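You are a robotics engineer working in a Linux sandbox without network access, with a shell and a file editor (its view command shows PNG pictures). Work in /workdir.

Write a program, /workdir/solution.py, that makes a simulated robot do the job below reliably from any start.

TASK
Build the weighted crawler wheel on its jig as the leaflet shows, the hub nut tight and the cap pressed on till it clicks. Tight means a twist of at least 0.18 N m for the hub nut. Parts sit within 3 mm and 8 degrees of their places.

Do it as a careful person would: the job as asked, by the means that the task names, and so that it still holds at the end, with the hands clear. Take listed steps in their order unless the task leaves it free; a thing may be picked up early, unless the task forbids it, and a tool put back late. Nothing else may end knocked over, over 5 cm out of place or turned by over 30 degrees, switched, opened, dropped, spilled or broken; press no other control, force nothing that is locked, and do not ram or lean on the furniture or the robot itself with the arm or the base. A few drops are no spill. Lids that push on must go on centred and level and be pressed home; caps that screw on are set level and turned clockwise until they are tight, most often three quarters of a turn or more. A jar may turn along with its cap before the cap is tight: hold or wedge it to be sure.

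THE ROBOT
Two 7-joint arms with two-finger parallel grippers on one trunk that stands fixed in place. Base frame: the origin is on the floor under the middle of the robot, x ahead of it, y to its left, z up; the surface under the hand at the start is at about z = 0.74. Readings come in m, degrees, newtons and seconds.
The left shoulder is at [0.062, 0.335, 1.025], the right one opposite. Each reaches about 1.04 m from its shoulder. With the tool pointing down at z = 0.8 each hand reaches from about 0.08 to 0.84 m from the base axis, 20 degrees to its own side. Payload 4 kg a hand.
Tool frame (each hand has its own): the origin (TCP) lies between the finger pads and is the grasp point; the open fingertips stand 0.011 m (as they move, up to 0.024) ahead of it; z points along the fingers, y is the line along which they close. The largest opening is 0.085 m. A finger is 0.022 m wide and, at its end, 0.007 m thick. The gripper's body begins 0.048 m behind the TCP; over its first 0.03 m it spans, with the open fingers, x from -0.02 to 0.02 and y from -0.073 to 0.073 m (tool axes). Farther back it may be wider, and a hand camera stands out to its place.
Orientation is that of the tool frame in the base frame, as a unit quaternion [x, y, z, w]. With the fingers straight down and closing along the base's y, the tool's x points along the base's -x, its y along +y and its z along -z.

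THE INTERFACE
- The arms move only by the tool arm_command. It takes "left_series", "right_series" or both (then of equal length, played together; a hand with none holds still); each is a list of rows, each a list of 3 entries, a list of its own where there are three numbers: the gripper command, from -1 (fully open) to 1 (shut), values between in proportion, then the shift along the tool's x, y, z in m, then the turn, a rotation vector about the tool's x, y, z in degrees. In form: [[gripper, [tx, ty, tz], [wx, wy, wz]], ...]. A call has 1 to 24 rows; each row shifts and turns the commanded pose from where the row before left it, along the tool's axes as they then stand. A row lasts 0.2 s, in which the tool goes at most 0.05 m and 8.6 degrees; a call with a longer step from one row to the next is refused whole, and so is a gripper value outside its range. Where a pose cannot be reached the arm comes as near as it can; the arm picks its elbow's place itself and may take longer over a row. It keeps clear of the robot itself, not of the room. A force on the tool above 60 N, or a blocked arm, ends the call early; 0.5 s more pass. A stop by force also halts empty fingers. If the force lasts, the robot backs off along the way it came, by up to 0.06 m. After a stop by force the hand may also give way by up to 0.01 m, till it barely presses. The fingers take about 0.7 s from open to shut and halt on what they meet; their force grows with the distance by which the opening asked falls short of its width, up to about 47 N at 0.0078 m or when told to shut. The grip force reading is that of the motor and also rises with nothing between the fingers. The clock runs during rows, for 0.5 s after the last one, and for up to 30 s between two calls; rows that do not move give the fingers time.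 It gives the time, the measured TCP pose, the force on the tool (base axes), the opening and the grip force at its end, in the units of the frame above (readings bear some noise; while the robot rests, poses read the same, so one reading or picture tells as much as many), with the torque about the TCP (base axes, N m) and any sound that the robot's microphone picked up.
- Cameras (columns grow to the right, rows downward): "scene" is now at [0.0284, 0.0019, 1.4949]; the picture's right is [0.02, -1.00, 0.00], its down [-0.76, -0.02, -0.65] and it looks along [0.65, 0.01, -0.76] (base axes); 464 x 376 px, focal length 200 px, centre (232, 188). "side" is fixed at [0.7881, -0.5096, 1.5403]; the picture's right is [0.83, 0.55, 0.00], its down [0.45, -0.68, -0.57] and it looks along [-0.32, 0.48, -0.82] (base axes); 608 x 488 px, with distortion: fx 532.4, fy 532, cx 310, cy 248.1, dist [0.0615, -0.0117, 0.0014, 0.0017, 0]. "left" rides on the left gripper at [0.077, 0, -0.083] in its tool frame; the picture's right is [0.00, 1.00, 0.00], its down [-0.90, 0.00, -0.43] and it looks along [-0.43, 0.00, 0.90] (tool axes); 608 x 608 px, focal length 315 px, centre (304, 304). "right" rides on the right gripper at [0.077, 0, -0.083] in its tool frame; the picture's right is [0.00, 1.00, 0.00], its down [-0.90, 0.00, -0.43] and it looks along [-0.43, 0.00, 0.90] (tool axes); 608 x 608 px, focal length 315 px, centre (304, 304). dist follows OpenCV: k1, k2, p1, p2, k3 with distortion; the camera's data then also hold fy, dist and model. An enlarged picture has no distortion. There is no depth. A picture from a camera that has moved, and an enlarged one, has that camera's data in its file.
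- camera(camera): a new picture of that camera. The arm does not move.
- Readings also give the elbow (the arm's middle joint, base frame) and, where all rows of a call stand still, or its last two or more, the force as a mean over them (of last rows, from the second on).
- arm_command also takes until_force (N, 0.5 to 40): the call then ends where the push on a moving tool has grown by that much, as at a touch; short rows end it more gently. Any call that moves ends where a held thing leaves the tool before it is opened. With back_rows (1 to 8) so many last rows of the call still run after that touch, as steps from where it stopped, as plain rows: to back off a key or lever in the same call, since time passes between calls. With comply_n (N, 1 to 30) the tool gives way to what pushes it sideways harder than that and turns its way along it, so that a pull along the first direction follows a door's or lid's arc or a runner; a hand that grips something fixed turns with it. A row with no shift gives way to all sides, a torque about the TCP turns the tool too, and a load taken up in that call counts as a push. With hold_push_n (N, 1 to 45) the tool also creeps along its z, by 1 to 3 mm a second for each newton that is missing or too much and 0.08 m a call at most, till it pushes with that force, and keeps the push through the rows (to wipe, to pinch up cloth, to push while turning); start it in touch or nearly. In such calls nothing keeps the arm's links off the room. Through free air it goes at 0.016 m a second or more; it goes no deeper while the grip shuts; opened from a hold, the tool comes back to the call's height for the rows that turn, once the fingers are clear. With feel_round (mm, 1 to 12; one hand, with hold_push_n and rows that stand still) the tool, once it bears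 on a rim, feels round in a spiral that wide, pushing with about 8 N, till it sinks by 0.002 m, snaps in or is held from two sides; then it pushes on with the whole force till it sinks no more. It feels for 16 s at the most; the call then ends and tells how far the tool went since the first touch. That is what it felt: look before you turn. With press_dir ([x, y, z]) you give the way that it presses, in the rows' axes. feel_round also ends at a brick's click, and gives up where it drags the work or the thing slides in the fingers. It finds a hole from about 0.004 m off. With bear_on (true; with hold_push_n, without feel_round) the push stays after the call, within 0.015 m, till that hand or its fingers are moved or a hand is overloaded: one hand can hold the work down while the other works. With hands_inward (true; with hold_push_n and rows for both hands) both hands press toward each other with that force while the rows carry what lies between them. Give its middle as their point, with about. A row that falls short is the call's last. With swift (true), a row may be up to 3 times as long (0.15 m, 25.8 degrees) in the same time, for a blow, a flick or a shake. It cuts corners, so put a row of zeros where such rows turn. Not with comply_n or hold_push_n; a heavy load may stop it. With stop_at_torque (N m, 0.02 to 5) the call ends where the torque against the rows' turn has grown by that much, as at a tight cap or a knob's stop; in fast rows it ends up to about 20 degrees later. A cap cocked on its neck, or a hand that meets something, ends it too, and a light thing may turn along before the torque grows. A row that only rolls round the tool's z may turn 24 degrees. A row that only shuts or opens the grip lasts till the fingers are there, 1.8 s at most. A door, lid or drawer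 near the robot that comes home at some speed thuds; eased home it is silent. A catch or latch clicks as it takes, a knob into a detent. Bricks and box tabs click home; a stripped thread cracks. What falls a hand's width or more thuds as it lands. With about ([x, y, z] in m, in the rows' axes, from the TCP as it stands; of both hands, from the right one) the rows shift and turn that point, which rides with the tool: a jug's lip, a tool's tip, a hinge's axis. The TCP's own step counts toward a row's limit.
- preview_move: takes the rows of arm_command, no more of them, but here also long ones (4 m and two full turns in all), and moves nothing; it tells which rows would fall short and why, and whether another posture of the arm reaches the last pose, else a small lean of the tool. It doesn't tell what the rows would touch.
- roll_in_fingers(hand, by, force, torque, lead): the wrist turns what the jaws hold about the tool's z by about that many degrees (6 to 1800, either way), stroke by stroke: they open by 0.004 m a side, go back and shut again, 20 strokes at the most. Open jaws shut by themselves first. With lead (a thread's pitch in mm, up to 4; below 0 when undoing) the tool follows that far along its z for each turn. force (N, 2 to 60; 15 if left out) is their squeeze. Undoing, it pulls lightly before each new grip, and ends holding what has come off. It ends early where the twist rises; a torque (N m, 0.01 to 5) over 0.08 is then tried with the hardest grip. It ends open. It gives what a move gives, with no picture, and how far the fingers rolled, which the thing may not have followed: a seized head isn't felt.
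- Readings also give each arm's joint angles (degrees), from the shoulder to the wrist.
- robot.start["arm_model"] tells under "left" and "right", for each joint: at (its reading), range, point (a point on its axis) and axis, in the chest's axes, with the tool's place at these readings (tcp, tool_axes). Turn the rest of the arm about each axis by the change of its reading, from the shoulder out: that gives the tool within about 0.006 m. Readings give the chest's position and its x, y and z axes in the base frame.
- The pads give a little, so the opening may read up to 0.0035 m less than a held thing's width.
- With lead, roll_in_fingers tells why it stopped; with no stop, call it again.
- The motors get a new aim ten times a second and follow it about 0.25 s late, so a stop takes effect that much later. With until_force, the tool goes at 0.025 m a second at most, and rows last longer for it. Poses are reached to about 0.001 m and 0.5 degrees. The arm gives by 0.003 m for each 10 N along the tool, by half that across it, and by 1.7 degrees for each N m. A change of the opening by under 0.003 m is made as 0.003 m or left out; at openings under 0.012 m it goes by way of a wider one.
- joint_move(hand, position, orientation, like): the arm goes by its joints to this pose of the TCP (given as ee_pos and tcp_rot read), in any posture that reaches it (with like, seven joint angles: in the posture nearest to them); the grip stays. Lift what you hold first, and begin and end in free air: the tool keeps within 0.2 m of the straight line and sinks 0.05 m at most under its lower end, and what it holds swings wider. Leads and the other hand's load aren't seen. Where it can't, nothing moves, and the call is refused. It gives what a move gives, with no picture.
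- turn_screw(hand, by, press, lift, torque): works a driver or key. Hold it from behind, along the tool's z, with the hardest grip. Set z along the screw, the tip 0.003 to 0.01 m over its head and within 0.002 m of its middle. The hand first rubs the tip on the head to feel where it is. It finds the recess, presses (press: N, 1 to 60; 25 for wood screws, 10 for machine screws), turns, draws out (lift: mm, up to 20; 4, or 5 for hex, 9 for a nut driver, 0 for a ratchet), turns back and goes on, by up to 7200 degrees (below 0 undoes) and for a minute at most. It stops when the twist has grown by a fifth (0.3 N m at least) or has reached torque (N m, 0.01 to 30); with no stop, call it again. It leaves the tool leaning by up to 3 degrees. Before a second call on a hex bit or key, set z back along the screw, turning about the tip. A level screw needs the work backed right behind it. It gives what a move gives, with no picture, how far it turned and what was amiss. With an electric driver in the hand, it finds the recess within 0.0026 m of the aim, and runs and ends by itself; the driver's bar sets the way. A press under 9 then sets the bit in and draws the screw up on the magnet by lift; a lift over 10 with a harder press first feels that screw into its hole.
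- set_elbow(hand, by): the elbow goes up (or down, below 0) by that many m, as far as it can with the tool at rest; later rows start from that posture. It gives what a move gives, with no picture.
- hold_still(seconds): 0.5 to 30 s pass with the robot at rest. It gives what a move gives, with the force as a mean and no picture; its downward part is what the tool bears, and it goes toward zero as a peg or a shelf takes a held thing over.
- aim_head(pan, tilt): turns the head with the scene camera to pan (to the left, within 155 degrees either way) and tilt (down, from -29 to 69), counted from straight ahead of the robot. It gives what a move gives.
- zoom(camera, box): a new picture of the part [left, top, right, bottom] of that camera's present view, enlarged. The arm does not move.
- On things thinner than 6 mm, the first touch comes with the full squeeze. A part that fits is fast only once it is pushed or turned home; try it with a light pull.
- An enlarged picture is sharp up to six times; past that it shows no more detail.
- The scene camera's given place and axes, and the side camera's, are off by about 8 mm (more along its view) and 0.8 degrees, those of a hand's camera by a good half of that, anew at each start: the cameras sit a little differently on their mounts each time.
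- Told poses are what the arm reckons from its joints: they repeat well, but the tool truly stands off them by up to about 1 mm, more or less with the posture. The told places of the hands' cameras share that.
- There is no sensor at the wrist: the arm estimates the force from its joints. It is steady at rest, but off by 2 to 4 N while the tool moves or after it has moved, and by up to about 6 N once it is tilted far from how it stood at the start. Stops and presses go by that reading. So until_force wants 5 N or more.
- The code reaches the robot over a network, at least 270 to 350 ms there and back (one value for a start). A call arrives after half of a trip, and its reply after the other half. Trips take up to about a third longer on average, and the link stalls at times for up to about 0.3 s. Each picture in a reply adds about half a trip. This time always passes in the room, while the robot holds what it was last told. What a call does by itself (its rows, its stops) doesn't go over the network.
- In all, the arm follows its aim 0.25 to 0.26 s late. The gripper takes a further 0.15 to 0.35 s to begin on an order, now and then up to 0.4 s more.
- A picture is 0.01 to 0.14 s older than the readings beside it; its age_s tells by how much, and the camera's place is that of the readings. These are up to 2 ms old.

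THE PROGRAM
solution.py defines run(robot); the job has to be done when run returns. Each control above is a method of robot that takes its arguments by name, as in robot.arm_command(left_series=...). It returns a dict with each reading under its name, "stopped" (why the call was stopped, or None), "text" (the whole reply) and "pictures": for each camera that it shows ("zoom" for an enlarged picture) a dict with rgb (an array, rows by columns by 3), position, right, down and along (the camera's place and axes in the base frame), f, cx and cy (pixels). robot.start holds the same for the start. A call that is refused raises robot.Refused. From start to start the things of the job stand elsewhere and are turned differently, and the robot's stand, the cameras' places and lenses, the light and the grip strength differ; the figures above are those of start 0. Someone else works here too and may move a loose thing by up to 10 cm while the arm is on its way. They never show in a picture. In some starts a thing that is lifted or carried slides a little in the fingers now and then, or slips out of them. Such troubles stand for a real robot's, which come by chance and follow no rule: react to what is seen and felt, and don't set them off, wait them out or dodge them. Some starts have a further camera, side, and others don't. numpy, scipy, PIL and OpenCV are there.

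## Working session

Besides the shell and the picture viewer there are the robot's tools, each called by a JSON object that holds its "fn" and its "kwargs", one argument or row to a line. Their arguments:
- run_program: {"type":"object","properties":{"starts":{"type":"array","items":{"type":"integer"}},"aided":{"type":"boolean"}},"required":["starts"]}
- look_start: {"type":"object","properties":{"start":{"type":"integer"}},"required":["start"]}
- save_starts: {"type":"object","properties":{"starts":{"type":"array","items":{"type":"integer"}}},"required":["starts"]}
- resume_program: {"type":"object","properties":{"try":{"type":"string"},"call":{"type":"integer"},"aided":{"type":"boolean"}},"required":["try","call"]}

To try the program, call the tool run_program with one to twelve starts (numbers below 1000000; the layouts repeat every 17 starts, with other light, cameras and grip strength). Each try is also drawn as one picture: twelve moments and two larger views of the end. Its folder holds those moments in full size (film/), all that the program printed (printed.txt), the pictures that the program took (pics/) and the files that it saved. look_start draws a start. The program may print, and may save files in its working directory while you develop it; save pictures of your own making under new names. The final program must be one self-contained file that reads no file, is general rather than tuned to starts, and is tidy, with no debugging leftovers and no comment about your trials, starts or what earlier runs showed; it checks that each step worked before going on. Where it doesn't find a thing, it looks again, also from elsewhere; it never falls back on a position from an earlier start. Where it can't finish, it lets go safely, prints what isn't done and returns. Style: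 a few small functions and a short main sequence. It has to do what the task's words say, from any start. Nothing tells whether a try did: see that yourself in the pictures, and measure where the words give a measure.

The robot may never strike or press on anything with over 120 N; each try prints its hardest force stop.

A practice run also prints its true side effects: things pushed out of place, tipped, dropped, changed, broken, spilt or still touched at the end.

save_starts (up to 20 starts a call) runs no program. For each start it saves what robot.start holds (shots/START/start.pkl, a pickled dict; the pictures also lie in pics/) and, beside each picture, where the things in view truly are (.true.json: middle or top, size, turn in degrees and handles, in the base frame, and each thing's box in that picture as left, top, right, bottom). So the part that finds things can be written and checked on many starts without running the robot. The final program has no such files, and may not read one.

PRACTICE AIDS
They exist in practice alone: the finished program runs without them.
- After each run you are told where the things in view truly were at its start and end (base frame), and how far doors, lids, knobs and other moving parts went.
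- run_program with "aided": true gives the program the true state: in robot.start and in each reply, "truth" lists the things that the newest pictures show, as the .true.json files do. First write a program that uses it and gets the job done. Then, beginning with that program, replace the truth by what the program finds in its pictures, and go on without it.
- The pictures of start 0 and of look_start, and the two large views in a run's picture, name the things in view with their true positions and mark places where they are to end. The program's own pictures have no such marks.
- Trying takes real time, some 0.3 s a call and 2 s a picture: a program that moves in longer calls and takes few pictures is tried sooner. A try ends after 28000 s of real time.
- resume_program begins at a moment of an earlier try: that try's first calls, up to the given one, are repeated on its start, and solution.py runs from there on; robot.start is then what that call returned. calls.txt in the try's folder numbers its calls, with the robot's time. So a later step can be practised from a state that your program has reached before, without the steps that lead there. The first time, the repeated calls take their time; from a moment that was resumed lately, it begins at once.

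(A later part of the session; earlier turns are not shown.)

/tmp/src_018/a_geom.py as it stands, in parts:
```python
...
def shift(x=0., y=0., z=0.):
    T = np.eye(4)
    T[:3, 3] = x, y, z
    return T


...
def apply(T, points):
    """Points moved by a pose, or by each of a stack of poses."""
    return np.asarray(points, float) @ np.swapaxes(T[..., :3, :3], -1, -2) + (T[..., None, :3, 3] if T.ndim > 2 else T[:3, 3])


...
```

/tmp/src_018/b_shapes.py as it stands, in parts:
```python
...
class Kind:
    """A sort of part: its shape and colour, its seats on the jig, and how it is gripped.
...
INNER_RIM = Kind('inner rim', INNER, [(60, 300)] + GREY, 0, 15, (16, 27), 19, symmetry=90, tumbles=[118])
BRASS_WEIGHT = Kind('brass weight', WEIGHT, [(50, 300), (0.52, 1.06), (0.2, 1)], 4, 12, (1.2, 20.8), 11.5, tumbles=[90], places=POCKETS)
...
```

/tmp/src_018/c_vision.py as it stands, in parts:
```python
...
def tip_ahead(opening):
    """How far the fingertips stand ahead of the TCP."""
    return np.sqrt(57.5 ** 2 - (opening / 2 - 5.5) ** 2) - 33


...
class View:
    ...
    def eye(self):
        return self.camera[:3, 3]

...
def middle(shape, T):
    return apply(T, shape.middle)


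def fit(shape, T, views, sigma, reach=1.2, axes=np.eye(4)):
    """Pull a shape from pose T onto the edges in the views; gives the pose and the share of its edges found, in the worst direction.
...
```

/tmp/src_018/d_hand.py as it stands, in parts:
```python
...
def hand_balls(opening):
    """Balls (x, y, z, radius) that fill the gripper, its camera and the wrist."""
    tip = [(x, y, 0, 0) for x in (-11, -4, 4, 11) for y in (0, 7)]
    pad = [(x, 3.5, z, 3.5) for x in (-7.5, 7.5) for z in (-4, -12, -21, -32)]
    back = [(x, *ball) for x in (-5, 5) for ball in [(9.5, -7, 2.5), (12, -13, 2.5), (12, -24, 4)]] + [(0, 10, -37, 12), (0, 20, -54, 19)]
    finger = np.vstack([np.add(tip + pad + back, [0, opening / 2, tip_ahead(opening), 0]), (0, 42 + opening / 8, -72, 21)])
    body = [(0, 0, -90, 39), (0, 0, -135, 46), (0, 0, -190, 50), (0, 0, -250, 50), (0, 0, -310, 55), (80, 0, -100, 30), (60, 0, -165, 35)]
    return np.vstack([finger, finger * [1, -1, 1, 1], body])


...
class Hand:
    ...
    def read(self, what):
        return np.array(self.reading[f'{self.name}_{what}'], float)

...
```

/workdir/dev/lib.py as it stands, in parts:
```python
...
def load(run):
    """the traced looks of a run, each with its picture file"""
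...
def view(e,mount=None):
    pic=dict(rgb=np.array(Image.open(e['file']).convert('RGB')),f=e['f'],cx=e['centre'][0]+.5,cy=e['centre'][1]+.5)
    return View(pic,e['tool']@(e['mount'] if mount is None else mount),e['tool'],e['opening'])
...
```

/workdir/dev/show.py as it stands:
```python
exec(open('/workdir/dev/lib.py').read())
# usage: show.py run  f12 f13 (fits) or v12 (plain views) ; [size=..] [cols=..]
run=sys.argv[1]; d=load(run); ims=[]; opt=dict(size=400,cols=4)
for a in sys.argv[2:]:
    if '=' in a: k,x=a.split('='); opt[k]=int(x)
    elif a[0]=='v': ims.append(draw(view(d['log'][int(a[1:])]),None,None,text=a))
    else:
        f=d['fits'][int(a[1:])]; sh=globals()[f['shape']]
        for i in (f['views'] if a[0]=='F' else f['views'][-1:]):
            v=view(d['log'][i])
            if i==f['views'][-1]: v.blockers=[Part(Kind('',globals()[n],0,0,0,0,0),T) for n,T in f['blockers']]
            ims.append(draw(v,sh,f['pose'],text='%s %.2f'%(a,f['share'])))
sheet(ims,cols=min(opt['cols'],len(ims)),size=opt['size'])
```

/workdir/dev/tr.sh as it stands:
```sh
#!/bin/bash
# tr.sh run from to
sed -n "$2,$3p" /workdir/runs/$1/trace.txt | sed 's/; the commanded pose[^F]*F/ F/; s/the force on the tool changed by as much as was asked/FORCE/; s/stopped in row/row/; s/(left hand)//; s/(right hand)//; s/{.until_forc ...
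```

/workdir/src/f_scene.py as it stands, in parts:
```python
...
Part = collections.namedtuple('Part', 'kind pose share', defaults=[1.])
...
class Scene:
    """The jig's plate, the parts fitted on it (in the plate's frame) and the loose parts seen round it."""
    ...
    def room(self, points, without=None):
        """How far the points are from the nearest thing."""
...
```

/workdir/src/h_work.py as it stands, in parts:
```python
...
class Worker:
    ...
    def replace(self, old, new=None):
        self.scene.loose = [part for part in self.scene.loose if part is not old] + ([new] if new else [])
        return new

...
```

```bash
cd /workdir; for s in 46 47; do echo == $s; n=$(grep -n "fingers missed" runs/018_start$s/trace.txt | head -1 | cut -d: -f1); dev/tr.sh 018_start$s $((n-6)) $((n+12)) 200; done; echo == 48; n=$(grep -n "TROUBLE" runs/018_start48/trace.txt | head -1 | cut -d: -f1); dev/tr.sh 018_start48 $((n-5)) $((n+36)) 200
```

```text
== 46
 fit#18 inspect WEIGHT v[54, 55] share 0.82 at [552.36 -13.39 756.81] tilt 0.1 d [ 0. -0. 0.] r [-0. -0. -0.02]
PICK brass weight left t=351 cost 1.4 lean 0/0/0 held [ 0. -0. 36.] stretch 606/543 roll 125/205 goal [-19. 0. 4.]
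 [l t=355] grip 24.0 F [ 0.8 -0.6 -1.9] p [559.7 -23.1 860.9] w 24.0
 fit#19 pick WEIGHT v[55, 56] share 0.80 at [552.03 -13.32 756.68] tilt 0.1 d [-0.33 0.08 -0.13] r [-0.06 0.11 -0. ]
 [l t=361] uf12 F [-0.1 -1.2 -1.5] p [552.7 -13.9 781. ] w 24.0
 [l t=363] grip 3.0 F [ 0.6 -1.5 -2.3] p [552.5 -13.9 781. ] w 2.4
!! TROUBLE the fingers missed the brass weight
 [l t=365] grip 8.4 F [ 0.6 -1.5 -2.2] p [552.5 -13.9 781. ] w 8.4
 [l t=369] grip 85.0 F [ 0.6 -0.1 -2.4] p [552.5 -13.7 869.9] w 85.2
 fit#20 locate INNER v[58] share 0.75 at [565.6 105.22 789.34] tilt 0.0 d [-0.19 0.22 -0. ] r [0. 0. 0.08]
 fit#21 examine WEIGHT v[59, 60] share 0.09 at [546.3 105.74 774.05] tilt 0.1 d [-0.05 0.14 0.21] r [ 0.08 0.12 -0. ]
 fit#22 inspect WEIGHT v[62, 63] share 0.88 at [618.13 9.35 756.65] tilt 0.1 d [ 0. -0. 0.] r [ 0. -0. 0.04]
PICK brass weight left t=393 cost 1.7 lean 0/0/0 held [ 0. -0. 36.] stretch 649/543 roll 135/205 goal [-19. 0. 4.]
 [l t=397] grip 24.0 F [-0.2 -0.2 -3.1] p [626.2 0.8 861.3] w 24.0
 fit#23 pick WEIGHT v[63, 64] share 0.88 at [617.76 9.37 756.72] tilt 0.1 d [-0.36 0.02 0.07] r [-0.16 0.03 -0. ]
 [l t=405] uf12 F [ 0.3 0. -2.7] p [618.8 8.9 781.9] w 24.0
 [l t=407] grip 3.0 F [ 0.5 -0.4 -1.2] p [619. 8.9 782.1] w 11.5
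 fit#24 check_load WEIGHT v[65] share 0.85 at [547.31 105.75 814.99] tilt 0.8 d [ 0.3 -0.07 0.31] r [-0.79 0.18 0. ]
 LOAD [ 0.3 -0.07 0.31] [-0.79 0.18 0. ] true-est None
== 47
 fit#25 inspect WEIGHT v[63, 64] share 0.85 at [691.76 163.68 757.03] tilt 0.1 d [0.11 0.17 0.26] r [ 0.03 -0.06 0.03]
PICK brass weight left t=389 cost 1.4 lean 0/0/0 held [ 0. -0. 36.] stretch 657/595 roll 210/110 goal [ -0. -19. 4.]
 [l t=392] grip 24.0 F [1.7 1.4 2.5] p [693.8 154.4 860. ] w 23.7
 fit#26 pick WEIGHT v[64, 65] share 0.83 at [691.94 163.47 756.99] tilt 0.0 d [ 0.18 -0.21 -0.04] r [-0.04 0.03 0. ]
 [l t=399] uf12 F [0.8 0.5 3. ] p [691.4 163.9 782.4] w 23.7
 [l t=401] grip 3.0 F [0.8 0.5 3. ] p [691.5 163.9 782.7] w 3.7
!! TROUBLE the fingers missed the brass weight
 [l t=402] grip 9.7 F [0.7 0.5 3.1] p [691.5 163.9 782.7] w 9.2
 [l t=406] grip 85.0 F [1. 1.8 1.6] p [691.7 164.2 869.7] w 85.1
 fit#27 locate INNER v[67] share 0.74 at [615.72 154.22 789.26] tilt 0.0 d [ 0.02 0.01 -0. ] r [-0. 0. 0.]
 fit#28 examine WEIGHT v[68, 69] share 0.07 at [617.54 133.93 774.31] tilt 1.5 d [ 0.03 -0.07 0.55] r [ 0.81 1.32 -0.01]
 fit#29 inspect WEIGHT v[71, 72] share 0.84 at [668.59 84.08 756.85] tilt 0.1 d [-0.1 0.11 0.09] r [-0.01 -0.08 0.09]
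PICK brass weight left t=431 cost 1.4 lean 0/0/0 held [ 0. -0. 36.] stretch 660/595 roll 112/110 goal [ -0. -19. 4.]
 [l t=434] grip 24.0 F [-2. 1.4 2.4] p [669.7 73.6 859.9] w 24.1
 fit#30 pick WEIGHT v[72, 73] share 0.85 at [668.42 84.05 756.79] tilt 0.1 d [-0.17 -0.03 -0.06] r [-0.07 0.1 -0. ]
 [l t=440] uf12 F [1.3 0.3 2.8] p [667.5 84.1 781.6] w 24.1
 [l t=442] grip 3.0 F [1.3 0.4 2.7] p [667.6 84.2 781.8] w 11.8
 fit#31 check_load WEIGHT v[74] share 0.90 at [616.37 135.94 815.96] tilt 0.2 d [-0.13 -0.02 -0.15] r [-0.24 0.01 -0. ]
 LOAD [-0.13 -0.02 -0.15] [-0.24 0.01 -0. ] true-est None
== 48
 fit#36 inspect TYRE v[81, 82] share 0.88 at [666.6 309.12 768.55] tilt 0.1 d [ 0.31 -0.89 1.13] r [ 0.13 -0.05 -0.06]
PICK tyre left t=522 cost 1.1 lean 0/0/0 held [ 0. -41. 55.04] stretch 641/563 roll 315/45 goal [-0. 0. 3.]
 [l t=525] grip 34.5 F [ 0.9 -0.2 -0.6] p [670.1 307.1 863.3] w 34.8
 [l t=532] grip 34.5 F [-0.4 -1.4 0.1] p [694.6 337.9 860.9] w 34.8
 fit#37 pick TYRE v[82, 83] share 0.17 at [666.35 309.52 768.06] tilt 0.3 d [-0.26 0.41 -0.49] r [ 0.09 0.21 -0. ]
!! TROUBLE the tyre is not where it was
 [l t=537] grip 40.8 F [ 1.2 -0.8 -0.9] p [695. 337.6 861.2] w 40.8
 [l t=540] grip 85.0 F [ 1.1 -0.6 -0.7] p [694.6 337.8 891.5] w 85.2
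 fit#38 locate RING v[85] share 0.80 at [616. 154.3 776.42] tilt 0.0 d [ 0. -0. -0.] r [ 0. -0. -0.]
 fit#39 examine TYRE v[86, 87] share 0.14 at [615.18 155.15 780.4 ] tilt 0.4 d [ 0.01 -0.07 -0.03] r [-0.13 -0.4 -0. ]
 fit#40 inspect TYRE v[89, 90] share 0.84 at [666.79 308.91 768.38] tilt 0.2 d [-0.01 0.01 -0.04] r [ 0.02 0.04 -0.22]
PICK tyre left t=568 cost 1.1 lean 0/0/0 held [ 0. -41. 55.04] stretch 642/563 roll 314/45 goal [-0. 0. 3.]
 [l t=572] grip 34.5 F [ 0.9 -0.8 0.1] p [670.3 307.6 862.7] w 34.8
 [l t=579] grip 34.5 F [ 0.1 0.4 -0.3] p [695.6 338.3 860.7] w 34.8
 fit#41 pick TYRE v[90, 91] share 0.12 at [666.73 309.07 768.17] tilt 0.2 d [-0.06 0.16 -0.21] r [-0.01 0.14 -0. ]
!! TROUBLE the tyre is not where it was
 [l t=584] grip 40.8 F [ 0.1 -0.3 0.2] p [695.6 338.3 860.5] w 40.8
 [l t=587] grip 85.0 F [ 0.8 0.7 -0.1] p [695.2 337.9 890.2] w 85.2
 fit#42 locate RING v[93] share 0.80 at [615.86 154.48 776.41] tilt 0.0 d [ 0. 0. -0.01] r [ 0. -0. -0.]
 fit#43 examine TYRE v[94, 95] share 0.16 at [615.78 154.43 780.76] tilt 0.1 d [-0.06 -0.05 0.34] r [-0. 0.07 0. ]
 fit#44 inspect TYRE v[97, 98] share 0.84 at [666.83 308.96 768.27] tilt 0.2 d [-0.01 0.01 -0.03] r [ 0.01 0.02 -0.42]
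PICK tyre left t=616 cost 1.1 lean 0/0/0 held [ 0. -41. 55.04] stretch 642/563 roll 314/45 goal [-0. 0. 3.]
 [l t=620] grip 34.5 F [0.5 0.5 0.9] p [670.2 307.5 862.3] w 34.8
 [l t=627] grip 34.5 F [ 0.8 0.7 -0.2] p [695.1 337.5 862.7] w 34.8
 fit#45 pick TYRE v[98, 99] share 0.12 at [666.69 309.15 768.02] tilt 0.2 d [-0.14 0.19 -0.25] r [-0. 0.13 -0. ]
!! TROUBLE the tyre is not where it was
 [l t=631] grip 40.8 F [ 1.4 -0.1 0.3] p [695.1 337.5 862.6] w 40.8
 [l t=634] grip 85.0 F [-0.1 -0.2 -0.6] p [695.2 337. 892.4] w 84.8
 fit#46 locate RING v[101] share 0.79 at [615.7 154.33 776.41] tilt 0.0 d [-0.15 -0.14 -0.01] r [ 0. -0. -0.]
 fit#47 examine TYRE v[102, 103] share 0.15 at [615.86 154.4 780.35] tilt 0.2 d [ 0.01 -0.08 -0.08] r [-0.15 0.13 -0. ]
 fit#48 inspect TYRE v[105, 106] share 0.85 at [666.73 309.1 768.53] tilt 0.2 d [ 0. -0. 0.01] r [-0. 0. -0.04]
PICK tyre left t=662 cost 1.1 lean 0/0/0 held [ 0. -41. 55.04] stretch 641/563 roll 315/45 goal [-0. 0. 3.]
 [l t=665] grip 34.5 F [ 0.7 -0.4 0.6] p [670.5 307.1 861.9] w 34.4
 [l t=672] grip 34.5 F [ 0.3 -0.2 -1.3] p [694.7 337.8 862.4] w 34.4
 fit#49 pick TYRE v[106, 107] share 0.43 at [666.28 309.66 767.95] tilt 0.5 d [-0.46 0.56 -0.58] r [ 0.21 0.38 -0. ]
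 [l t=678] uf12 F [ 0.1 -0.4 0.3] p [695. 338.7 800.3] w 34.4
 [l t=680] grip 16.5 F [-0.4 -0.4 0.3] p [695. 338.8 800.5] w 24.8
 fit#50 check_load TYRE v[108] share 0.77 at [672.4 187.46 878.1 ] tilt 0.6 d [ 0.94 -0.08 0.07] r [-0.02 -0.59 -0. ]
 LOAD [ 0.94 -0.08 0.07] [-0.02 -0.59 -0. ] true-est None
 fit#51 locate STUD v[109] share 0.94 at [616.64 154.49 814.43] tilt 0.0 d [-0. 0. 0.] r [0. 0. 0.]
 fit#52 check_load TYRE v[110] share 0.89 at [616.45 154.12 858.62] tilt 0.3 d [ 0.1 0.05 -0.1 ] r [-0. 0. -0.]
 LOAD [ 0.1 0.05 -0.1 ] [-0. 0. -0.] true-est None
```

```bash
cd /workdir; n=$(grep -n "does not go" runs/018_start44/trace.txt | head -1 | cut -d: -f1); dev/tr.sh 018_start44 $((n-42)) $((n+30)) 180
```

```text
 GAP -0.4 
 [r t=377] grip 17.7 F [-1.5 2.7 1.3] p [666. -16.8 795.4] w 17.2
 [r t=380] grip 85.0 F [-2.9 1.1 2.5] p [665.7 -16.7 870.4] w 85.0
 fit#24 examine WEIGHT v[60, 61] share 0.75 at [666.51 -13.46 771.27] tilt 0.2 d [ 0.05 -0.03 0.11] r [-0.13 -0.16 0.02]
 fit#25 inspect WEIGHT v[63, 64] share 0.77 at [ 795.33 -103.69 751.53] tilt 0.2 d [0.09 0.21 0.37] r [ 0.09 -0.14 0.26]
PICK brass weight right t=396 cost 3.0 lean 16/16/16 held [-6.89 -0. 37.64] stretch 686/652 roll 158/124 goal [19. 0. 4.]
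 [r t=399] grip 24.0 F [-2.2 0.9 2.1] p [786.1 -95.1 864.6] w 25.0
 fit#26 pick WEIGHT v[64, 65] share 0.81 at [ 795.22 -103.61 751.28] tilt 0.1 d [-0.11 0.07 -0.25] r [-0.21 0.06 -0. ]
 [r t=407] uf12 F [-1. 2.6 3.6] p [ 792.3 -104. 778.2] w 25.0
 [r t=409] grip 3.0 F [-1.1 2.6 3.7] p [ 792.2 -104.1 777.9] w 11.7
 fit#27 check_load WEIGHT v[66] share 0.24 at [685.21 6.03 815.62] tilt 0.2 d [-0.17 0.25 -0.15] r [ 0.04 -0.05 0.01]
 fit#28 check_load WEIGHT v[66] share 0.83 at [684.42 6.67 814.94] tilt 0.3 d [-0.49 -0.17 0.46] r [0.32 0.05 0.09]
 LOAD SLID [-1.29 -0.19 0.31] [0.43 0.07 0.12] true-est None
 fit#29 locate INNER v[67] share 0.66 at [665.84 5.57 789.65] tilt 0.0 d [ 0.11 -0.03 -0. ] r [-0. -0. -0.02]
 fit#30 check_load WEIGHT v[68] share 0.84 at [684.27 5.28 795.72] tilt 0.3 d [0.01 0.02 0.02] r [-0.15 0.11 -0.04]
 LOAD [0.01 0.02 0.02] [-0.15 0.11 -0.04] true-est None
 [r t=422] uf9 row 6 : FORCE F [-2.4 3.1 1.9] p [683. 5.4 807.5] w 11.7
 GAP 8.6 JAM
 fit#31 check_load WEIGHT v[69] share 0.83 at [684.37 6.3 787.47] tilt 0.3 d [ 0.01 0.05 -0.07] r [-0.43 0.09 -0.12]
 LOAD [ 0.01 0.05 -0.07] [-0.43 0.09 -0.12] true-est None
 [r t=428] uf9 row 7 : FORCE F [-1.7 2.6 1.7] p [683.3 6. 807.9] w 11.7
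 GAP 9.1 JAM
 fit#32 check_load WEIGHT v[70] share 0.89 at [686.37 5.65 786.71] tilt 0.2 d [ 0.03 0. -0.05] r [-0.07 0. -0.02]
 LOAD [ 0.03 0. -0.05] [-0.07 0. -0.02] true-est None
 [r t=433] uf9 row 7 : FORCE F [-1.5 1.6 2.7] p [681.5 5.7 806.6] w 11.7
 GAP 7.8 JAM
 fit#33 check_load WEIGHT v[71] share 0.87 at [684.03 6.08 787.05] tilt 0.1 d [ 0. 0. -0.01] r [-0.01 -0.05 -0. ]
 LOAD [ 0. 0. -0.01] [-0.01 -0.05 -0. ] true-est None
 [r t=439] uf9 row 6 : FORCE F [-1. 1.3 2.3] p [683.1 6.6 807.8] w 11.7
 GAP 9.0 JAM
 fit#34 check_load WEIGHT v[72] share 0.85 at [685.12 5.94 787.63] tilt 0.4 d [ 0.01 -0. -0.01] r [-0.03 -0.01 -0.01]
 LOAD [ 0.01 -0. -0.01] [-0.03 -0.01 -0.01] true-est None
 [r t=444] uf9 row 6 : FORCE F [-2.3 1.9 2.8] p [682. 5.5 806.8] w 11.7
 GAP 8.0 JAM
 fit#35 check_load WEIGHT v[73] share 0.91 at [684.25 5.11 787.15] tilt 0.4 d [-0. -0.01 -0. ] r [ 0.05 -0.01 0.01]
 LOAD [-0. -0.01 -0. ] [ 0.05 -0.01 0.01] true-est None
 [r t=450] uf9 row 7 : FORCE F [-1.8 2.5 1.2] p [684.9 5.8 807.7] w 11.7
 GAP 8.9 JAM
 fit#36 check_load WEIGHT v[74] share 0.90 at [686.54 5.53 787.65] tilt 0.4 d [-0.03 0.05 -0.04] r [-0.45 0.04 -0.13]
 LOAD [-0.03 0.05 -0.04] [-0.45 0.04 -0.13] true-est None
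 [r t=455] uf9 row 7 : FORCE F [-0.4 1.4 2.2] p [681.4 5.5 806.8] w 11.7
 GAP 8.1 JAM
!! TROUBLE the brass weight does not go into its seat
 fit#37 check_load WEIGHT v[76] share 0.90 at [ 795.5 -102.93 781.84] tilt 0.2 d [-0.05 -0.02 0. ] r [ 0.11 -0.18 0.03]
 LOAD [-0.05 -0.02 0. ] [ 0.11 -0.18 0.03] true-est None
 [r t=464] uf9 F [-2.3 2. 2.7] p [ 792.6 -104.6 777.7] w 11.7
 GAP -1.2 
 [r t=465] grip 17.7 F [-2.5 2. 1.7] p [ 792.2 -104.5 777.2] w 17.2
 [r t=469] grip 85.0 F [-2.1 3. 1.7] p [ 793. -104.8 871.6] w 84.6
 fit#38 locate INNER v[77] share 0.63 at [665.21 6.31 789.65] tilt 0.0 d [ 0.1 -0.01 -0.01] r [-0. -0. -0.11]
 fit#39 examine WEIGHT v[78, 79] share 0.08 at [684.5 6.46 776.98] tilt 1.1 d [-0.01 -0.01 -0.18] r [ 0.87 0.6 -0. ]
 fit#40 inspect WEIGHT v[81, 82] share 0.76 at [ 795.75 -104.01 751.47] tilt 0.1 d [-0. 0. 0.01] r [-0.01 0.01 0.15]
PICK brass weight right t=492 cost 3.0 lean 16/16/16 held [-6.89 -0. 37.64] stretch 687/652 roll 158/124 goal [19. 0. 4.]
 [r t=496] grip 24.0 F [-1.7 2.3 2.2] p [786.1 -96. 864.4] w 24.2
 fit#41 pick WEIGHT v[82, 83] share 0.79 at [ 795.56 -104.17 751.12] tilt 0.2 d [-0.19 -0.16 -0.35] r [-0.19 0.06 0. ]
 [r t=503] uf12 F [-1.2 2.1 2.9] p [ 791.4 -103.8 778.3] w 24.2
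 [r t=505] grip 3.0 F [-1.2 2.2 3. ] p [ 791.4 -103.8 778.4] w 11.7
 fit#42 check_load WEIGHT v[84] share 0.89 at [683.99 6.18 815.11] tilt 0.6 d [-0.14 -0.08 0.45] r [-0.55 -0.28 -0.16]
 LOAD [-0.14 -0.08 0.45] [-0.55 -0.28 -0.16] true-est None
 fit#43 locate INNER v[85] share 0.63 at [664.99 6.04 789.66] tilt 0.0 d [-0.37 0.73 0.01] r [-0. -0. 0.18]
 fit#44 check_load WEIGHT v[86] share 0.91 at [683.96 5.72 795.05] tilt 0.4 d [-0.13 0.02 0.21] r [-0.09 0.19 -0.03]
 LOAD [-0.13 0.02 0.21] [-0.09 0.19 -0.03] true-est None
 [r t=517] uf9 row 6 : FORCE F [-1. 1.3 4.1] p [681.1 6.2 808.5] w 11.7
 GAP 9.6 JAM
 fit#45 check_load WEIGHT v[87] share 0.90 at [683.47 6.83 787.05] tilt 0.1 d [-0.08 0. 0.12] r [0.01 0.04 0. ]
 LOAD [-0.08 0. 0.12] [0.01 0.04 0. ] true-est None
 [r t=522] uf9 row 6 : FORCE F [-1. 2.5 3.9] p [682. 6.8 808.4] w 11.7
 GAP 9.3 JAM
 fit#46 check_load WEIGHT v[88] share 0.87 at [683.19 5.89 787. ] tilt 0.3 d [-0.06 -0. 0.1 ] r [0.05 0.09 0.01]
 LOAD [-0.06 -0. 0.1 ] [0.05 0.09 0.01] true-est None
 [r t=528] uf9 F [-0.6 2.2 7. ] p [680.3 6.5 799.2] w 11.7
 GAP -0.0 
 [r t=529] grip 17.7 F [-2. 3.3 3.3] p [679.3 7.2 797. ] w 17.2
```

```bash
cd /workdir; python3 dev/show.py 018_start44 f29 f30 f31 f32 f33 f35 f36 f43 f45 f46 v78 v79 size=400 cols=4; cp /tmp/m.png /tmp/m1.png; python3 dev/show.py 018_start48 F37 f41 f45 f49 size=380 cols=5
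```

```text
(no output)
```

View /tmp/m1.png

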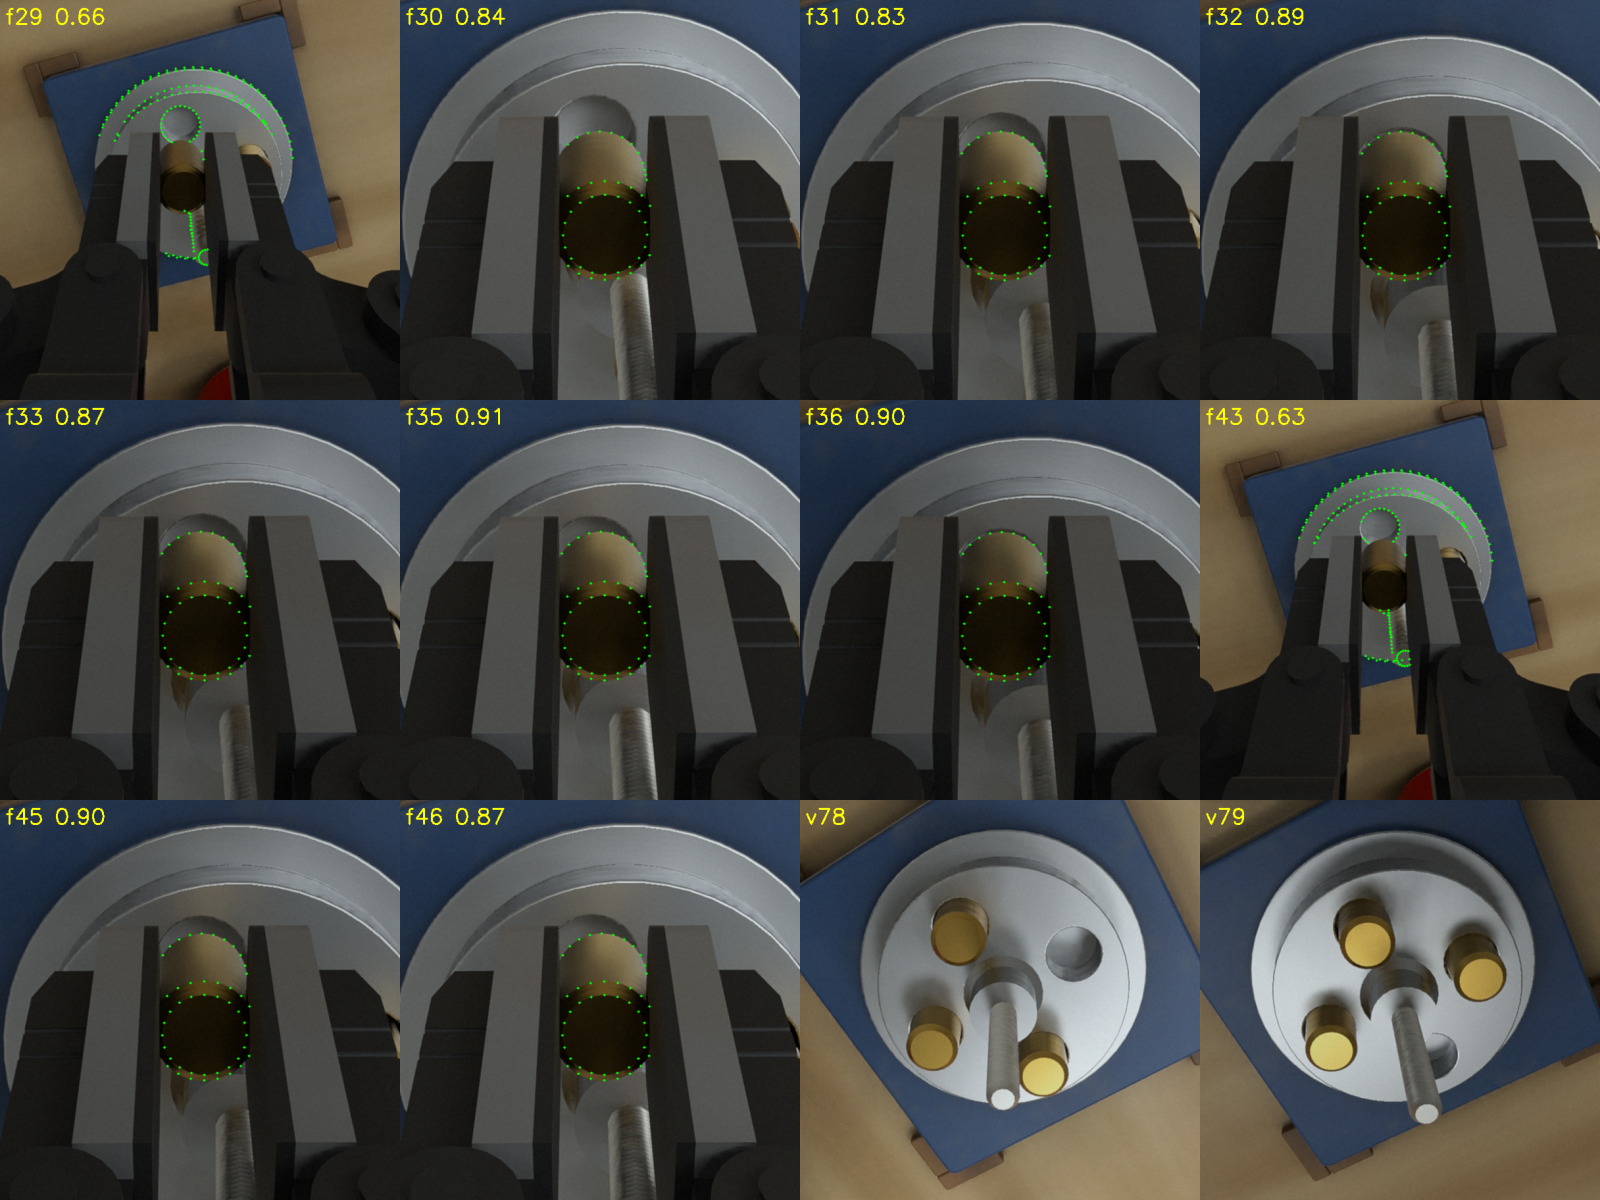

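View /tmp/m.png

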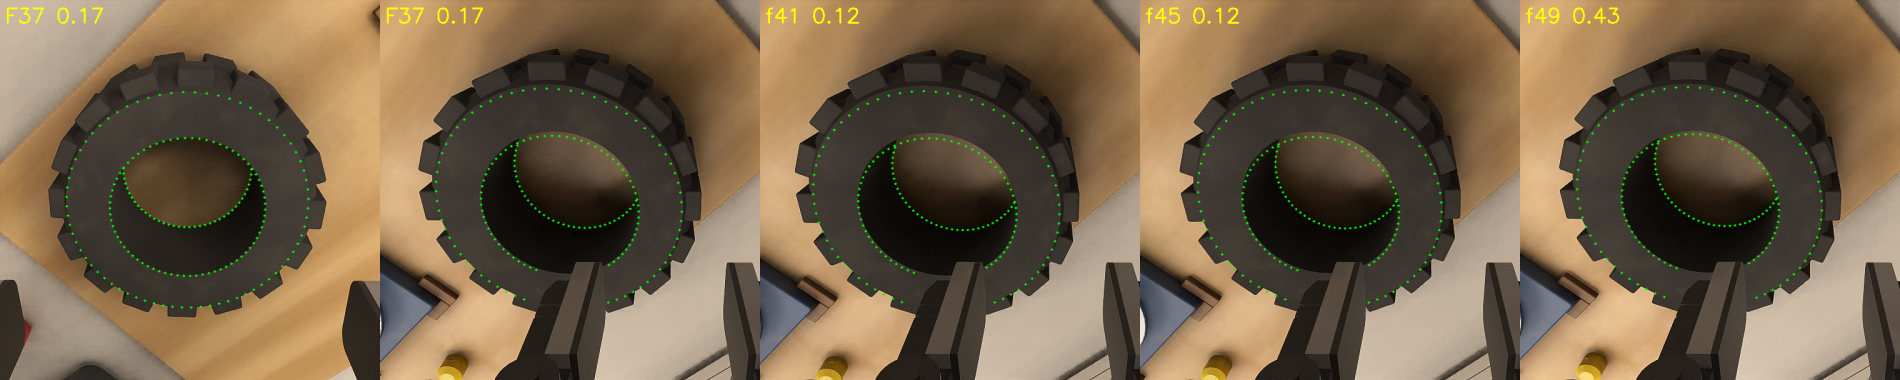

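```bash
cd /workdir; cat > /tmp/t7.py <<'E'
exec(open('/workdir/dev/lib.py').read())
d=load('018_start44')
for fi,li in ((30,29),(33,29),(45,43),(46,43)):
    f=d['fits'][fi]; e=d['log'][f['views'][-1]]; inner=d['fits'][li]['pose']
    sc=Scene(inner,[Part(INNER_RIM,np.eye(4))]+[Part(BRASS_WEIGHT,s) for s in BRASS_WEIGHT.seats[1:]])
    h=(inv(inner)@f['pose'])[2,3]-4
    print('weight in inner frame',(inv(inner)@f['pose'])[:3,3],'tool x',(inv(inner)@e['tool'])[:3,0],'z',(inv(inner)@e['tool'])[:3,2])
    for op in (12,17):
        b=hand_balls(op)
        for gap in (12,9,6,3,0):
            P=apply(shift(z=gap-h)@e['tool'],b[:,:3]); r=sc.room(P)-b[:,3]; k=r.argmin()
            print('  ',op,gap,round(r[k],1),b[k],apply(inv(inner),P[k]))
E
python3 /tmp/t7.py; grep -c JAM runs/01[5-8]_start*/trace.txt | tr '\n' ' '
```

```text
weight in inner frame [18.46 -0.31 28.57] tool x [ 0.93 -0.24  0.28] z [ 0.26 -0.08 -0.96]
   12 12 1.3 [-7.5  9.5 -7.5  3.5] [ 4.55 -6.32 59.97]
   12 9 1.3 [-7.5  9.5 -7.5  3.5] [ 4.55 -6.32 56.97]
   12 6 1.3 [-7.5  9.5 -7.5  3.5] [ 4.55 -6.32 53.97]
   12 3 1.3 [-7.5  9.5 -7.5  3.5] [ 4.55 -6.32 50.97]
   12 0 1.3 [-7.5  9.5 -7.5  3.5] [ 4.55 -6.32 47.97]
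   17 12 3.1 [-7.5  12.   -7.58  3.5 ] [ 3.89 -8.73 60.07]
   17 9 3.1 [-7.5  12.   -7.58  3.5 ] [ 3.89 -8.73 57.07]
   17 6 3.1 [-7.5  12.   -7.58  3.5 ] [ 3.89 -8.73 54.07]
   17 3 3.1 [-7.5  12.   -7.58  3.5 ] [ 3.89 -8.73 51.07]
   17 0 2.1 [-11.   -15.5   24.42   0.  ] [16.08 16.22 16.1 ]
weight in inner frame [18.17  0.54 19.9 ] tool x [ 0.93 -0.25  0.27] z [ 0.26 -0.07 -0.96]
   12 12 0.8 [-7.5  9.5 -7.5  3.5] [ 4.35 -5.81 59.78]
   12 9 0.8 [-7.5  9.5 -7.5  3.5] [ 4.35 -5.81 56.78]
   12 6 0.8 [-7.5  9.5 -7.5  3.5] [ 4.35 -5.81 53.78]
   12 3 0.8 [-7.5  9.5 -7.5  3.5] [ 4.35 -5.81 50.78]
   12 0 0.8 [-7.5  9.5 -7.5  3.5] [ 4.35 -5.81 47.78]
   17 12 2.5 [-7.5  12.   -7.58  3.5 ] [ 3.68 -8.22 59.84]
   17 9 2.5 [-7.5  12.   -7.58  3.5 ] [ 3.68 -8.22 56.84]
   17 6 2.5 [-7.5  12.   -7.58  3.5 ] [ 3.68 -8.22 53.84]
   17 3 2.5 [-7.5  12.   -7.58  3.5 ] [ 3.68 -8.22 50.84]
   17 0 2.1 [-11.     8.5   24.42   0.  ] [ 9.72 -6.09 16.1 ]
weight in inner frame [18.51  0.71 19.89] tool x [ 0.92 -0.26  0.28] z [ 0.27 -0.06 -0.96]
   12 12 -0.2 [-7.5  9.5 -7.5  3.5] [ 3.29 -5.43 59.91]
   12 9 -0.2 [-7.5  9.5 -7.5  3.5] [ 3.29 -5.43 56.91]
   12 6 -0.2 [-7.5  9.5 -7.5  3.5] [ 3.29 -5.43 53.91]
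   12 3 -0.2 [-7.5  9.5 -7.5  3.5] [ 3.29 -5.43 50.91]
   12 0 -0.2 [-7.5  9.5 -7.5  3.5] [ 3.29 -5.43 47.91]
   17 12 1.8 [-7.5  12.   -7.58  3.5 ] [ 2.59 -7.84 59.95]
   17 9 1.8 [-7.5  12.   -7.58  3.5 ] [ 2.59 -7.84 56.95]
   17 6 1.8 [-7.5  12.   -7.58  3.5 ] [ 2.59 -7.84 53.95]
   17 3 1.8 [-7.5  12.   -7.58  3.5 ] [ 2.59 -7.84 50.95]
   17 0 1.4 [-7.5  12.   12.42  3.5 ] [ 8.02 -9.09 28.74]
weight in inner frame [18.18 -0.3  19.84] tool x [ 0.93 -0.26  0.27] z [ 0.27 -0.07 -0.96]
   12 12 0.5 [-7.5  9.5 -7.5  3.5] [ 3.23 -6.16 60.15]
   12 9 0.5 [-7.5  9.5 -7.5  3.5] [ 3.23 -6.16 57.15]
   12 6 0.5 [-7.5  9.5 -7.5  3.5] [ 3.23 -6.16 54.15]
   12 3 0.5 [-7.5  9.5 -7.5  3.5] [ 3.23 -6.16 51.15]
   12 0 0.5 [-7.5  9.5 -7.5  3.5] [ 3.23 -6.16 48.15]
   17 12 2.4 [-7.5  12.   -7.58  3.5 ] [ 2.54 -8.56 60.21]
   17 9 2.4 [-7.5  12.   -7.58  3.5 ] [ 2.54 -8.56 57.21]
   17 6 2.4 [-7.5  12.   -7.58  3.5 ] [ 2.54 -8.56 54.21]
   17 3 2.4 [-7.5  12.   -7.58  3.5 ] [ 2.54 -8.56 51.21]
   17 0 1.7 [-5.   18.   17.42  2.5 ] [  9.89 -16.72  24.83]
runs/015_start25/trace.txt:0 runs/015_start26/trace.txt:1 runs/015_start30/trace.txt:0 runs/015_start32/trace.txt:0 runs/015_start33/trace.txt:1 runs/015_start38/trace.txt:0 runs/016_start25/trace.txt:1 runs/016_start26/trace.txt:1 runs/016_start30/trace.txt:0 runs/016_start32/trace.txt:0 runs/016_start33/trace.txt:0 runs/016_start38/trace.txt:1 runs/017_start25/trace.txt:4 runs/017_start32/trace.txt:0 runs/017_start33/trace.txt:1 runs/017_start38/trace.txt:1 runs/018_start41/trace.txt:2 runs/018_start42/trace.txt:0 runs/018_start43/trace.txt:1 runs/018_start44/trace.txt:9 runs/018_start45/trace.txt:4 runs/018_start46/trace.txt:0 runs/018_start47/trace.txt:0 runs/018_start48/trace.txt:0 runs/018_start49/trace.txt:0 
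```

```bash
cd /workdir; cat > /tmp/t8.py <<'E'
exec(open('/workdir/dev/lib.py').read())
from multiprocessing import Pool
def job(run):
    d=load(run); out=[]
    for f in d['fits']:
        if f['who']!='pick': continue
        sh=globals()[f['shape']]; vs=[view(d['log'][i]) for i in f['views']]
        for v in vs: v.blockers=[Part(Kind('',globals()[n],0,0,0,0,0),T) for n,T in f['blockers']]
        p0,s0=fit(sh,f['T'],vs,f['sigma'],1.2)
        p1,s1=fit(sh,f['T'],vs,f['sigma'],3)
        if s0<0.6 or abs(s1-s0)>0.08 or norm(middle(sh,p1)-middle(sh,p0))>0.3: out.append('%s %s %.2f %s | %.2f %s'%(run,f['shape'],s0,middle(sh,p0)-middle(sh,f['T']),s1,middle(sh,p1)-middle(sh,f['T'])))
    return out
for o in Pool(4).map(job,['018_start%d'%k for k in range(41,50)]): print('\n'.join(o))
E
time python3 /tmp/t8.py
```

```text
018_start41 TYRE 0.31 [-0.61  0.28 -0.49] | 0.80 [-1.3   0.28 -0.4 ]



018_start45 INNER 0.48 [-0.03 -0.26  0.04] | 0.67 [ 0.21 -0.75  0.16]
018_start46 INNER 0.56 [-0.23 -0.18  0.05] | 0.66 [-0.21 -0.48  0.16]
018_start47 INNER 0.68 [-0.21  0.03 -0.32] | 0.70 [-0.35  0.18 -0.63]
018_start48 TYRE 0.17 [-0.26  0.41 -0.49] | 0.70 [-0.78  1.31 -0.56]
018_start48 TYRE 0.12 [-0.06  0.16 -0.21] | 0.64 [-0.81  1.23 -0.48]
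018_start48 TYRE 0.12 [-0.14  0.19 -0.25] | 0.68 [-0.95  1.14 -0.48]
018_start48 TYRE 0.43 [-0.46  0.56 -0.58] | 0.71 [-0.82  1.16 -0.41]

real	0m26.212s
user	0m47.038s
sys	0m0.875s
```

```bash
cd /workdir; python3 - <<'E'
import re
def sub(f,a,b):
    s=open(f).read(); assert s.count(a)==1,(f,a,s.count(a)); open(f,'w').write(s.replace(a,b))
sub('src/d_hand.py',"""    back = [(x, *ball) for x in (-5, 5) for ball in [(9.5, -7, 2.5), (12, -13, 2.5), (12, -24, 4)]] + [(0, 10, -37, 12), (0, 20, -54, 19)]
    finger = np.vstack([np.add(tip + pad + back, [0, opening / 2, tip_ahead(opening), 0]), (0, 42 + opening / 8, -72, 21)])
""","""    back = [(x, *ball) for x in (-5, 5) for ball in [(9.5, -7, 2.5), (12, -13, 2.5), (12, -24, 4)]]
    links = [(x, 7, z, 6) for x in (-14, 14) for z in (-44, -54)] + [(0, 10, -37, 12), (0, 20, -54, 19)]
    finger = np.vstack([np.add(tip + pad + back + links, [0, opening / 2, tip_ahead(opening), 0]), (0, 42 + opening / 8, -72, 21)])
""")
E
sed -i 's/for op in (12,17)/for op in (12,)/; s/for gap in (12,9,6,3,0)/for gap in (14,12,10,8,6,3,0)/' /tmp/t7.py; python3 /tmp/t7.py; python3 dev/show.py 018_start43 v132 size=900 cols=1
```

```text
weight in inner frame [18.46 -0.31 28.57] tool x [ 0.93 -0.24  0.28] z [ 0.26 -0.08 -0.96]
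   12 14 1.3 [-7.5  9.5 -7.5  3.5] [ 4.55 -6.32 61.97]
   12 12 1.3 [-7.5  9.5 -7.5  3.5] [ 4.55 -6.32 59.97]
   12 10 0.5 [-14.   13.  -19.5   6. ] [-5.57 -7.2  67.74]
   12 8 0.1 [-14.   13.  -19.5   6. ] [-5.57 -7.2  65.74]
   12 6 0.1 [-14.   13.  -19.5   6. ] [-5.57 -7.2  63.74]
   12 3 0.1 [-14.   13.  -19.5   6. ] [-5.57 -7.2  60.74]
   12 0 0.1 [-14.   13.  -19.5   6. ] [-5.57 -7.2  57.74]
weight in inner frame [18.17  0.54 19.9 ] tool x [ 0.93 -0.25  0.27] z [ 0.26 -0.07 -0.96]
   12 14 0.8 [-7.5  9.5 -7.5  3.5] [ 4.35 -5.81 61.78]
   12 12 0.8 [-7.5  9.5 -7.5  3.5] [ 4.35 -5.81 59.78]
   12 10 0.3 [-14.   13.  -19.5   6. ] [-5.74 -6.76 67.56]
   12 8 -0.1 [-14.   13.  -19.5   6. ] [-5.74 -6.75 65.56]
   12 6 -0.1 [-14.   13.  -19.5   6. ] [-5.74 -6.75 63.56]
   12 3 -0.1 [-14.   13.  -19.5   6. ] [-5.74 -6.75 60.56]
   12 0 -0.1 [-14.   13.  -19.5   6. ] [-5.74 -6.75 57.56]
weight in inner frame [18.51  0.71 19.89] tool x [ 0.92 -0.26  0.28] z [ 0.27 -0.06 -0.96]
   12 14 -0.2 [-7.5  9.5 -7.5  3.5] [ 3.29 -5.43 61.91]
   12 12 -0.2 [-7.5  9.5 -7.5  3.5] [ 3.29 -5.43 59.91]
   12 10 -0.2 [-7.5  9.5 -7.5  3.5] [ 3.29 -5.43 57.91]
   12 8 -0.2 [-7.5  9.5 -7.5  3.5] [ 3.29 -5.43 55.91]
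   12 6 -0.2 [-7.5  9.5 -7.5  3.5] [ 3.29 -5.43 53.91]
   12 3 -0.2 [-7.5  9.5 -7.5  3.5] [ 3.29 -5.43 50.91]
   12 0 -0.2 [-7.5  9.5 -7.5  3.5] [ 3.29 -5.43 47.91]
weight in inner frame [18.18 -0.3  19.84] tool x [ 0.93 -0.26  0.27] z [ 0.27 -0.07 -0.96]
   12 14 0.5 [-7.5  9.5 -7.5  3.5] [ 3.23 -6.16 62.15]
   12 12 0.5 [-7.5  9.5 -7.5  3.5] [ 3.23 -6.16 60.15]
   12 10 0.5 [-7.5  9.5 -7.5  3.5] [ 3.23 -6.16 58.15]
   12 8 0.5 [-7.5  9.5 -7.5  3.5] [ 3.23 -6.16 56.15]
   12 6 0.5 [-7.5  9.5 -7.5  3.5] [ 3.23 -6.16 54.15]
   12 3 0.5 [-7.5  9.5 -7.5  3.5] [ 3.23 -6.16 51.15]
   12 0 0.5 [-7.5  9.5 -7.5  3.5] [ 3.23 -6.16 48.15]
```

```bash
cd /workdir; for s in 41 45; do echo == $s; grep -n -B4 -A2 JAM runs/018_start$s/trace.txt | grep -v LOAD | sed 's/; the commanded pose[^F]*F/ F/' | tr -s ' ' | cut -c1-170; grep PICK runs/018_start$s/trace.txt | cut -c1-150; done
```

```text
== 41
58- fit#21 locate INNER v[58] share 0.75 at [666.13 55.35 789.6 ] tilt 0.0 d [-0.01 0.01 -0.01] r [-0. 0. -0.25]
59- fit#22 check_load WEIGHT v[59] share 0.72 at [665.73 75.02 794.64] tilt 0.3 d [ 0.03 -0. -0.03] r [-0.03 0.05 -0. ]
61- [l t=353] {'until_force': 9} stopped in row 6 (left hand): FORCE F [-0.4 -1.7 -0.8] p [665.6 77. 805.3] w 12.0
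62: GAP 8.1 JAM
63- fit#23 check_load WEIGHT v[60] share 0.51 at [666.15 74.48 787.85] tilt 0.2 d [ 0.02 0. -0.02] r [-0. -0.06 0. ]
65- [l t=359] {'until_force': 9} stopped in row 6 (left hand): FORCE F [-1.1 -0.2 0.2] p [665.9 77.1 805.3] w 12.0
66: GAP 8.1 JAM
67- fit#24 check_load WEIGHT v[61] share 0.47 at [666.58 73.64 788.1 ] tilt 0.4 d [ 0.05 -0.02 -0.05] r [0.11 0.11 0.01]
PICK inner rim right t=164 cost 1.0 lean 8/8/8 held [-2.86 -0.   44.8 ] stretch 660/686 roll 145/143 goal [-0.  0.  0.]
PICK brass weight right t=220 cost 1.7 lean 0/0/0 held [ 0. -0. 36.] stretch 567/708 roll 89/146 goal [-19.   0.   4.]
PICK brass weight left t=281 cost 1.5 lean 0/0/0 held [ 0. -0. 36.] stretch 582/688 roll 132/204 goal [19.  0.  4.]
PICK brass weight left t=327 cost 2.0 lean 8/8/8 held [-1.81 -0.   37.4 ] stretch 692/646 roll 205/105 goal [ 0. 19.  4.]
PICK brass weight left t=387 cost 1.5 lean 0/0/0 held [ 0. -0. 36.] stretch 555/679 roll 211/116 goal [  0. -19.   4.]
PICK lock ring left t=436 cost 1.1 lean 0/0/0 held [ 0.   -0.   22.16] stretch 551/670 roll 112/55 goal [ 0.  0. 14.]
PICK tyre left t=484 cost 1.1 lean 0/0/0 held [  0.   -41.    55.04] stretch 640/691 roll 53/208 goal [0. 0. 3.]
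PICK outer rim right t=547 cost 1.2 lean 8/5/8 held [ 2.23  0.   31.62] stretch 537/694 roll 175/47 goal [-0.   0.  34.5]
PICK hub washer left t=618 cost 2.2 lean 0/1/0 held [ 0.   -0.   25.83] stretch 681/675 roll 78/55 goal [ 0.  0. 43.]
PICK hub nut right t=673 cost 1.9 lean 8/8/8 held [ 0.63  0.   28.52] stretch 607/697 roll 84/46 goal [-0.   0.  55.5]
PICK hub cap left t=994 cost 1.7 lean 0/0/0 held [ 0.   -0.   26.48] stretch 578/678 roll 50/55 goal [ 0.  0. 63.]
== 45
121- fit#44 locate STUD v[97] share 0.89 at [616.17 -44.52 814.92] tilt 0.0 d [ 0.11 -0.05 0. ] r [ 0. -0. 0.]
122- fit#45 check_load TYRE v[98] share 0.85 at [616.56 -44.22 859.39] tilt 0.4 d [0.04 0.03 0.04] r [ 0.04 -0.04 -0. ]
124- [l t=624] {'until_force': 9} stopped in row 23 (left hand): FORCE F [ 0.3 0. -1.1] p [609.2 -6. 836.4] w 24.4
125: GAP 22.0 JAM
126- fit#46 check_load TYRE v[99] share 0.80 at [615.59 -44.04 851.33] tilt 0.2 d [-0.05 -0.03 -0.03] r [-0.03 0.05 -0. ]
128- [l t=635] {'until_force': 9} stopped in row 22 (left hand): FORCE F [ 1.2 0.1 -0.1] p [608.7 -5.5 836.3] w 24.4
129: GAP 22.0 JAM
130- fit#47 check_load TYRE v[100] share 0.84 at [615.99 -43.13 851.44] tilt 0.4 d [-0.01 0.01 0.02] r [ 0.03 -0. -0. ]
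132- [l t=645] {'until_force': 9} stopped in row 22 (left hand): FORCE F [ 1. -0.2 -0.6] p [609. -5.6 835.9] w 24.4
133: GAP 21.5 JAM
134- fit#48 check_load TYRE v[101] share 0.85 at [617.22 -43.76 850.72] tilt 0.2 d [-0.01 -0. -0.01] r [-0. 0.02 -0. ]
136- [l t=656] {'until_force': 9} F [ 1.2 -0.4 1.1] p [609.2 -5.4 823.8] w 24.4
137- [l t=658] {'until_force': 9} stopped in row 5 (left hand): FORCE F [ 1.8 -0.2 -0.7] p [609.2 -5.3 822.5] w 24.4
138: GAP 8.1 JAM
139- fit#49 check_load TYRE v[102] share 0.84 at [617.15 -44.8 851.62] tilt 0.3 d [-0.02 -0. -0.03] r [-0.05 0.01 -0. ]
PICK inner rim left t=183 cost 0.0 lean 0/0/0 held [ 0.   -0.   43.47] stretch 551/677 roll 223/49 goal [-0.  0.  0.]
PICK brass weight right t=252 cost 1.4 lean 0/0/0 held [ 0. -0. 36.] stretch 511/648 roll 63/153 goal [19.  0.  4.]
PICK brass weight right t=310 cost 1.4 lean 0/0/0 held [ 0. -0. 36.] stretch 705/640 roll 169/61 goal [-0. 19.  4.]
PICK brass weight right t=372 cost 1.7 lean 0/0/0 held [ 0.  0. 36.] stretch 459/614 roll 147/152 goal [-19.   0.   4.]
PICK brass weight left t=432 cost 1.4 lean 0/0/0 held [ 0. -0. 36.] stretch 653/687 roll 118/126 goal [ -0. -19.   4.]
PICK lock ring left t=477 cost 1.1 lean 0/0/0 held [ 0.   -0.   22.16] stretch 505/676 roll 108/49 goal [-0.  0. 14.]
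PICK lock ring left t=542 cost 1.1 lean 0/0/0 held [ 0.   -0.   22.16] stretch 590/676 roll 175/49 goal [-0.  0. 14.]
PICK tyre left t=596 cost 1.1 lean 0/0/0 held [  0.   -41.    55.04] stretch 653/649 roll 46/47 goal [-0.  0.  3.]
PICK outer rim right t=700 cost 0.8 lean 0/0/0 held [ 0.   -0.   30.24] stretch 636/634 roll 150/48 goal [ 0.   0.  34.5]
PICK hub washer right t=760 cost 2.1 lean 0/1/0 held [ 0.   -0.   25.83] stretch 562/635 roll 98/48 goal [ 0.  0. 43.]
PICK hub nut right t=820 cost 0.9 lean 0/1/0 held [ 0.   -0.   27.03] stretch 539/638 roll 137/48 goal [ 0.   0.  55.5]
PICK hub cap right t=1142 cost 1.6 lean 0/0/0 held [ 0.   -0.   26.48] stretch 642/639 roll 85/48 goal [ 0.  0. 63.]
```

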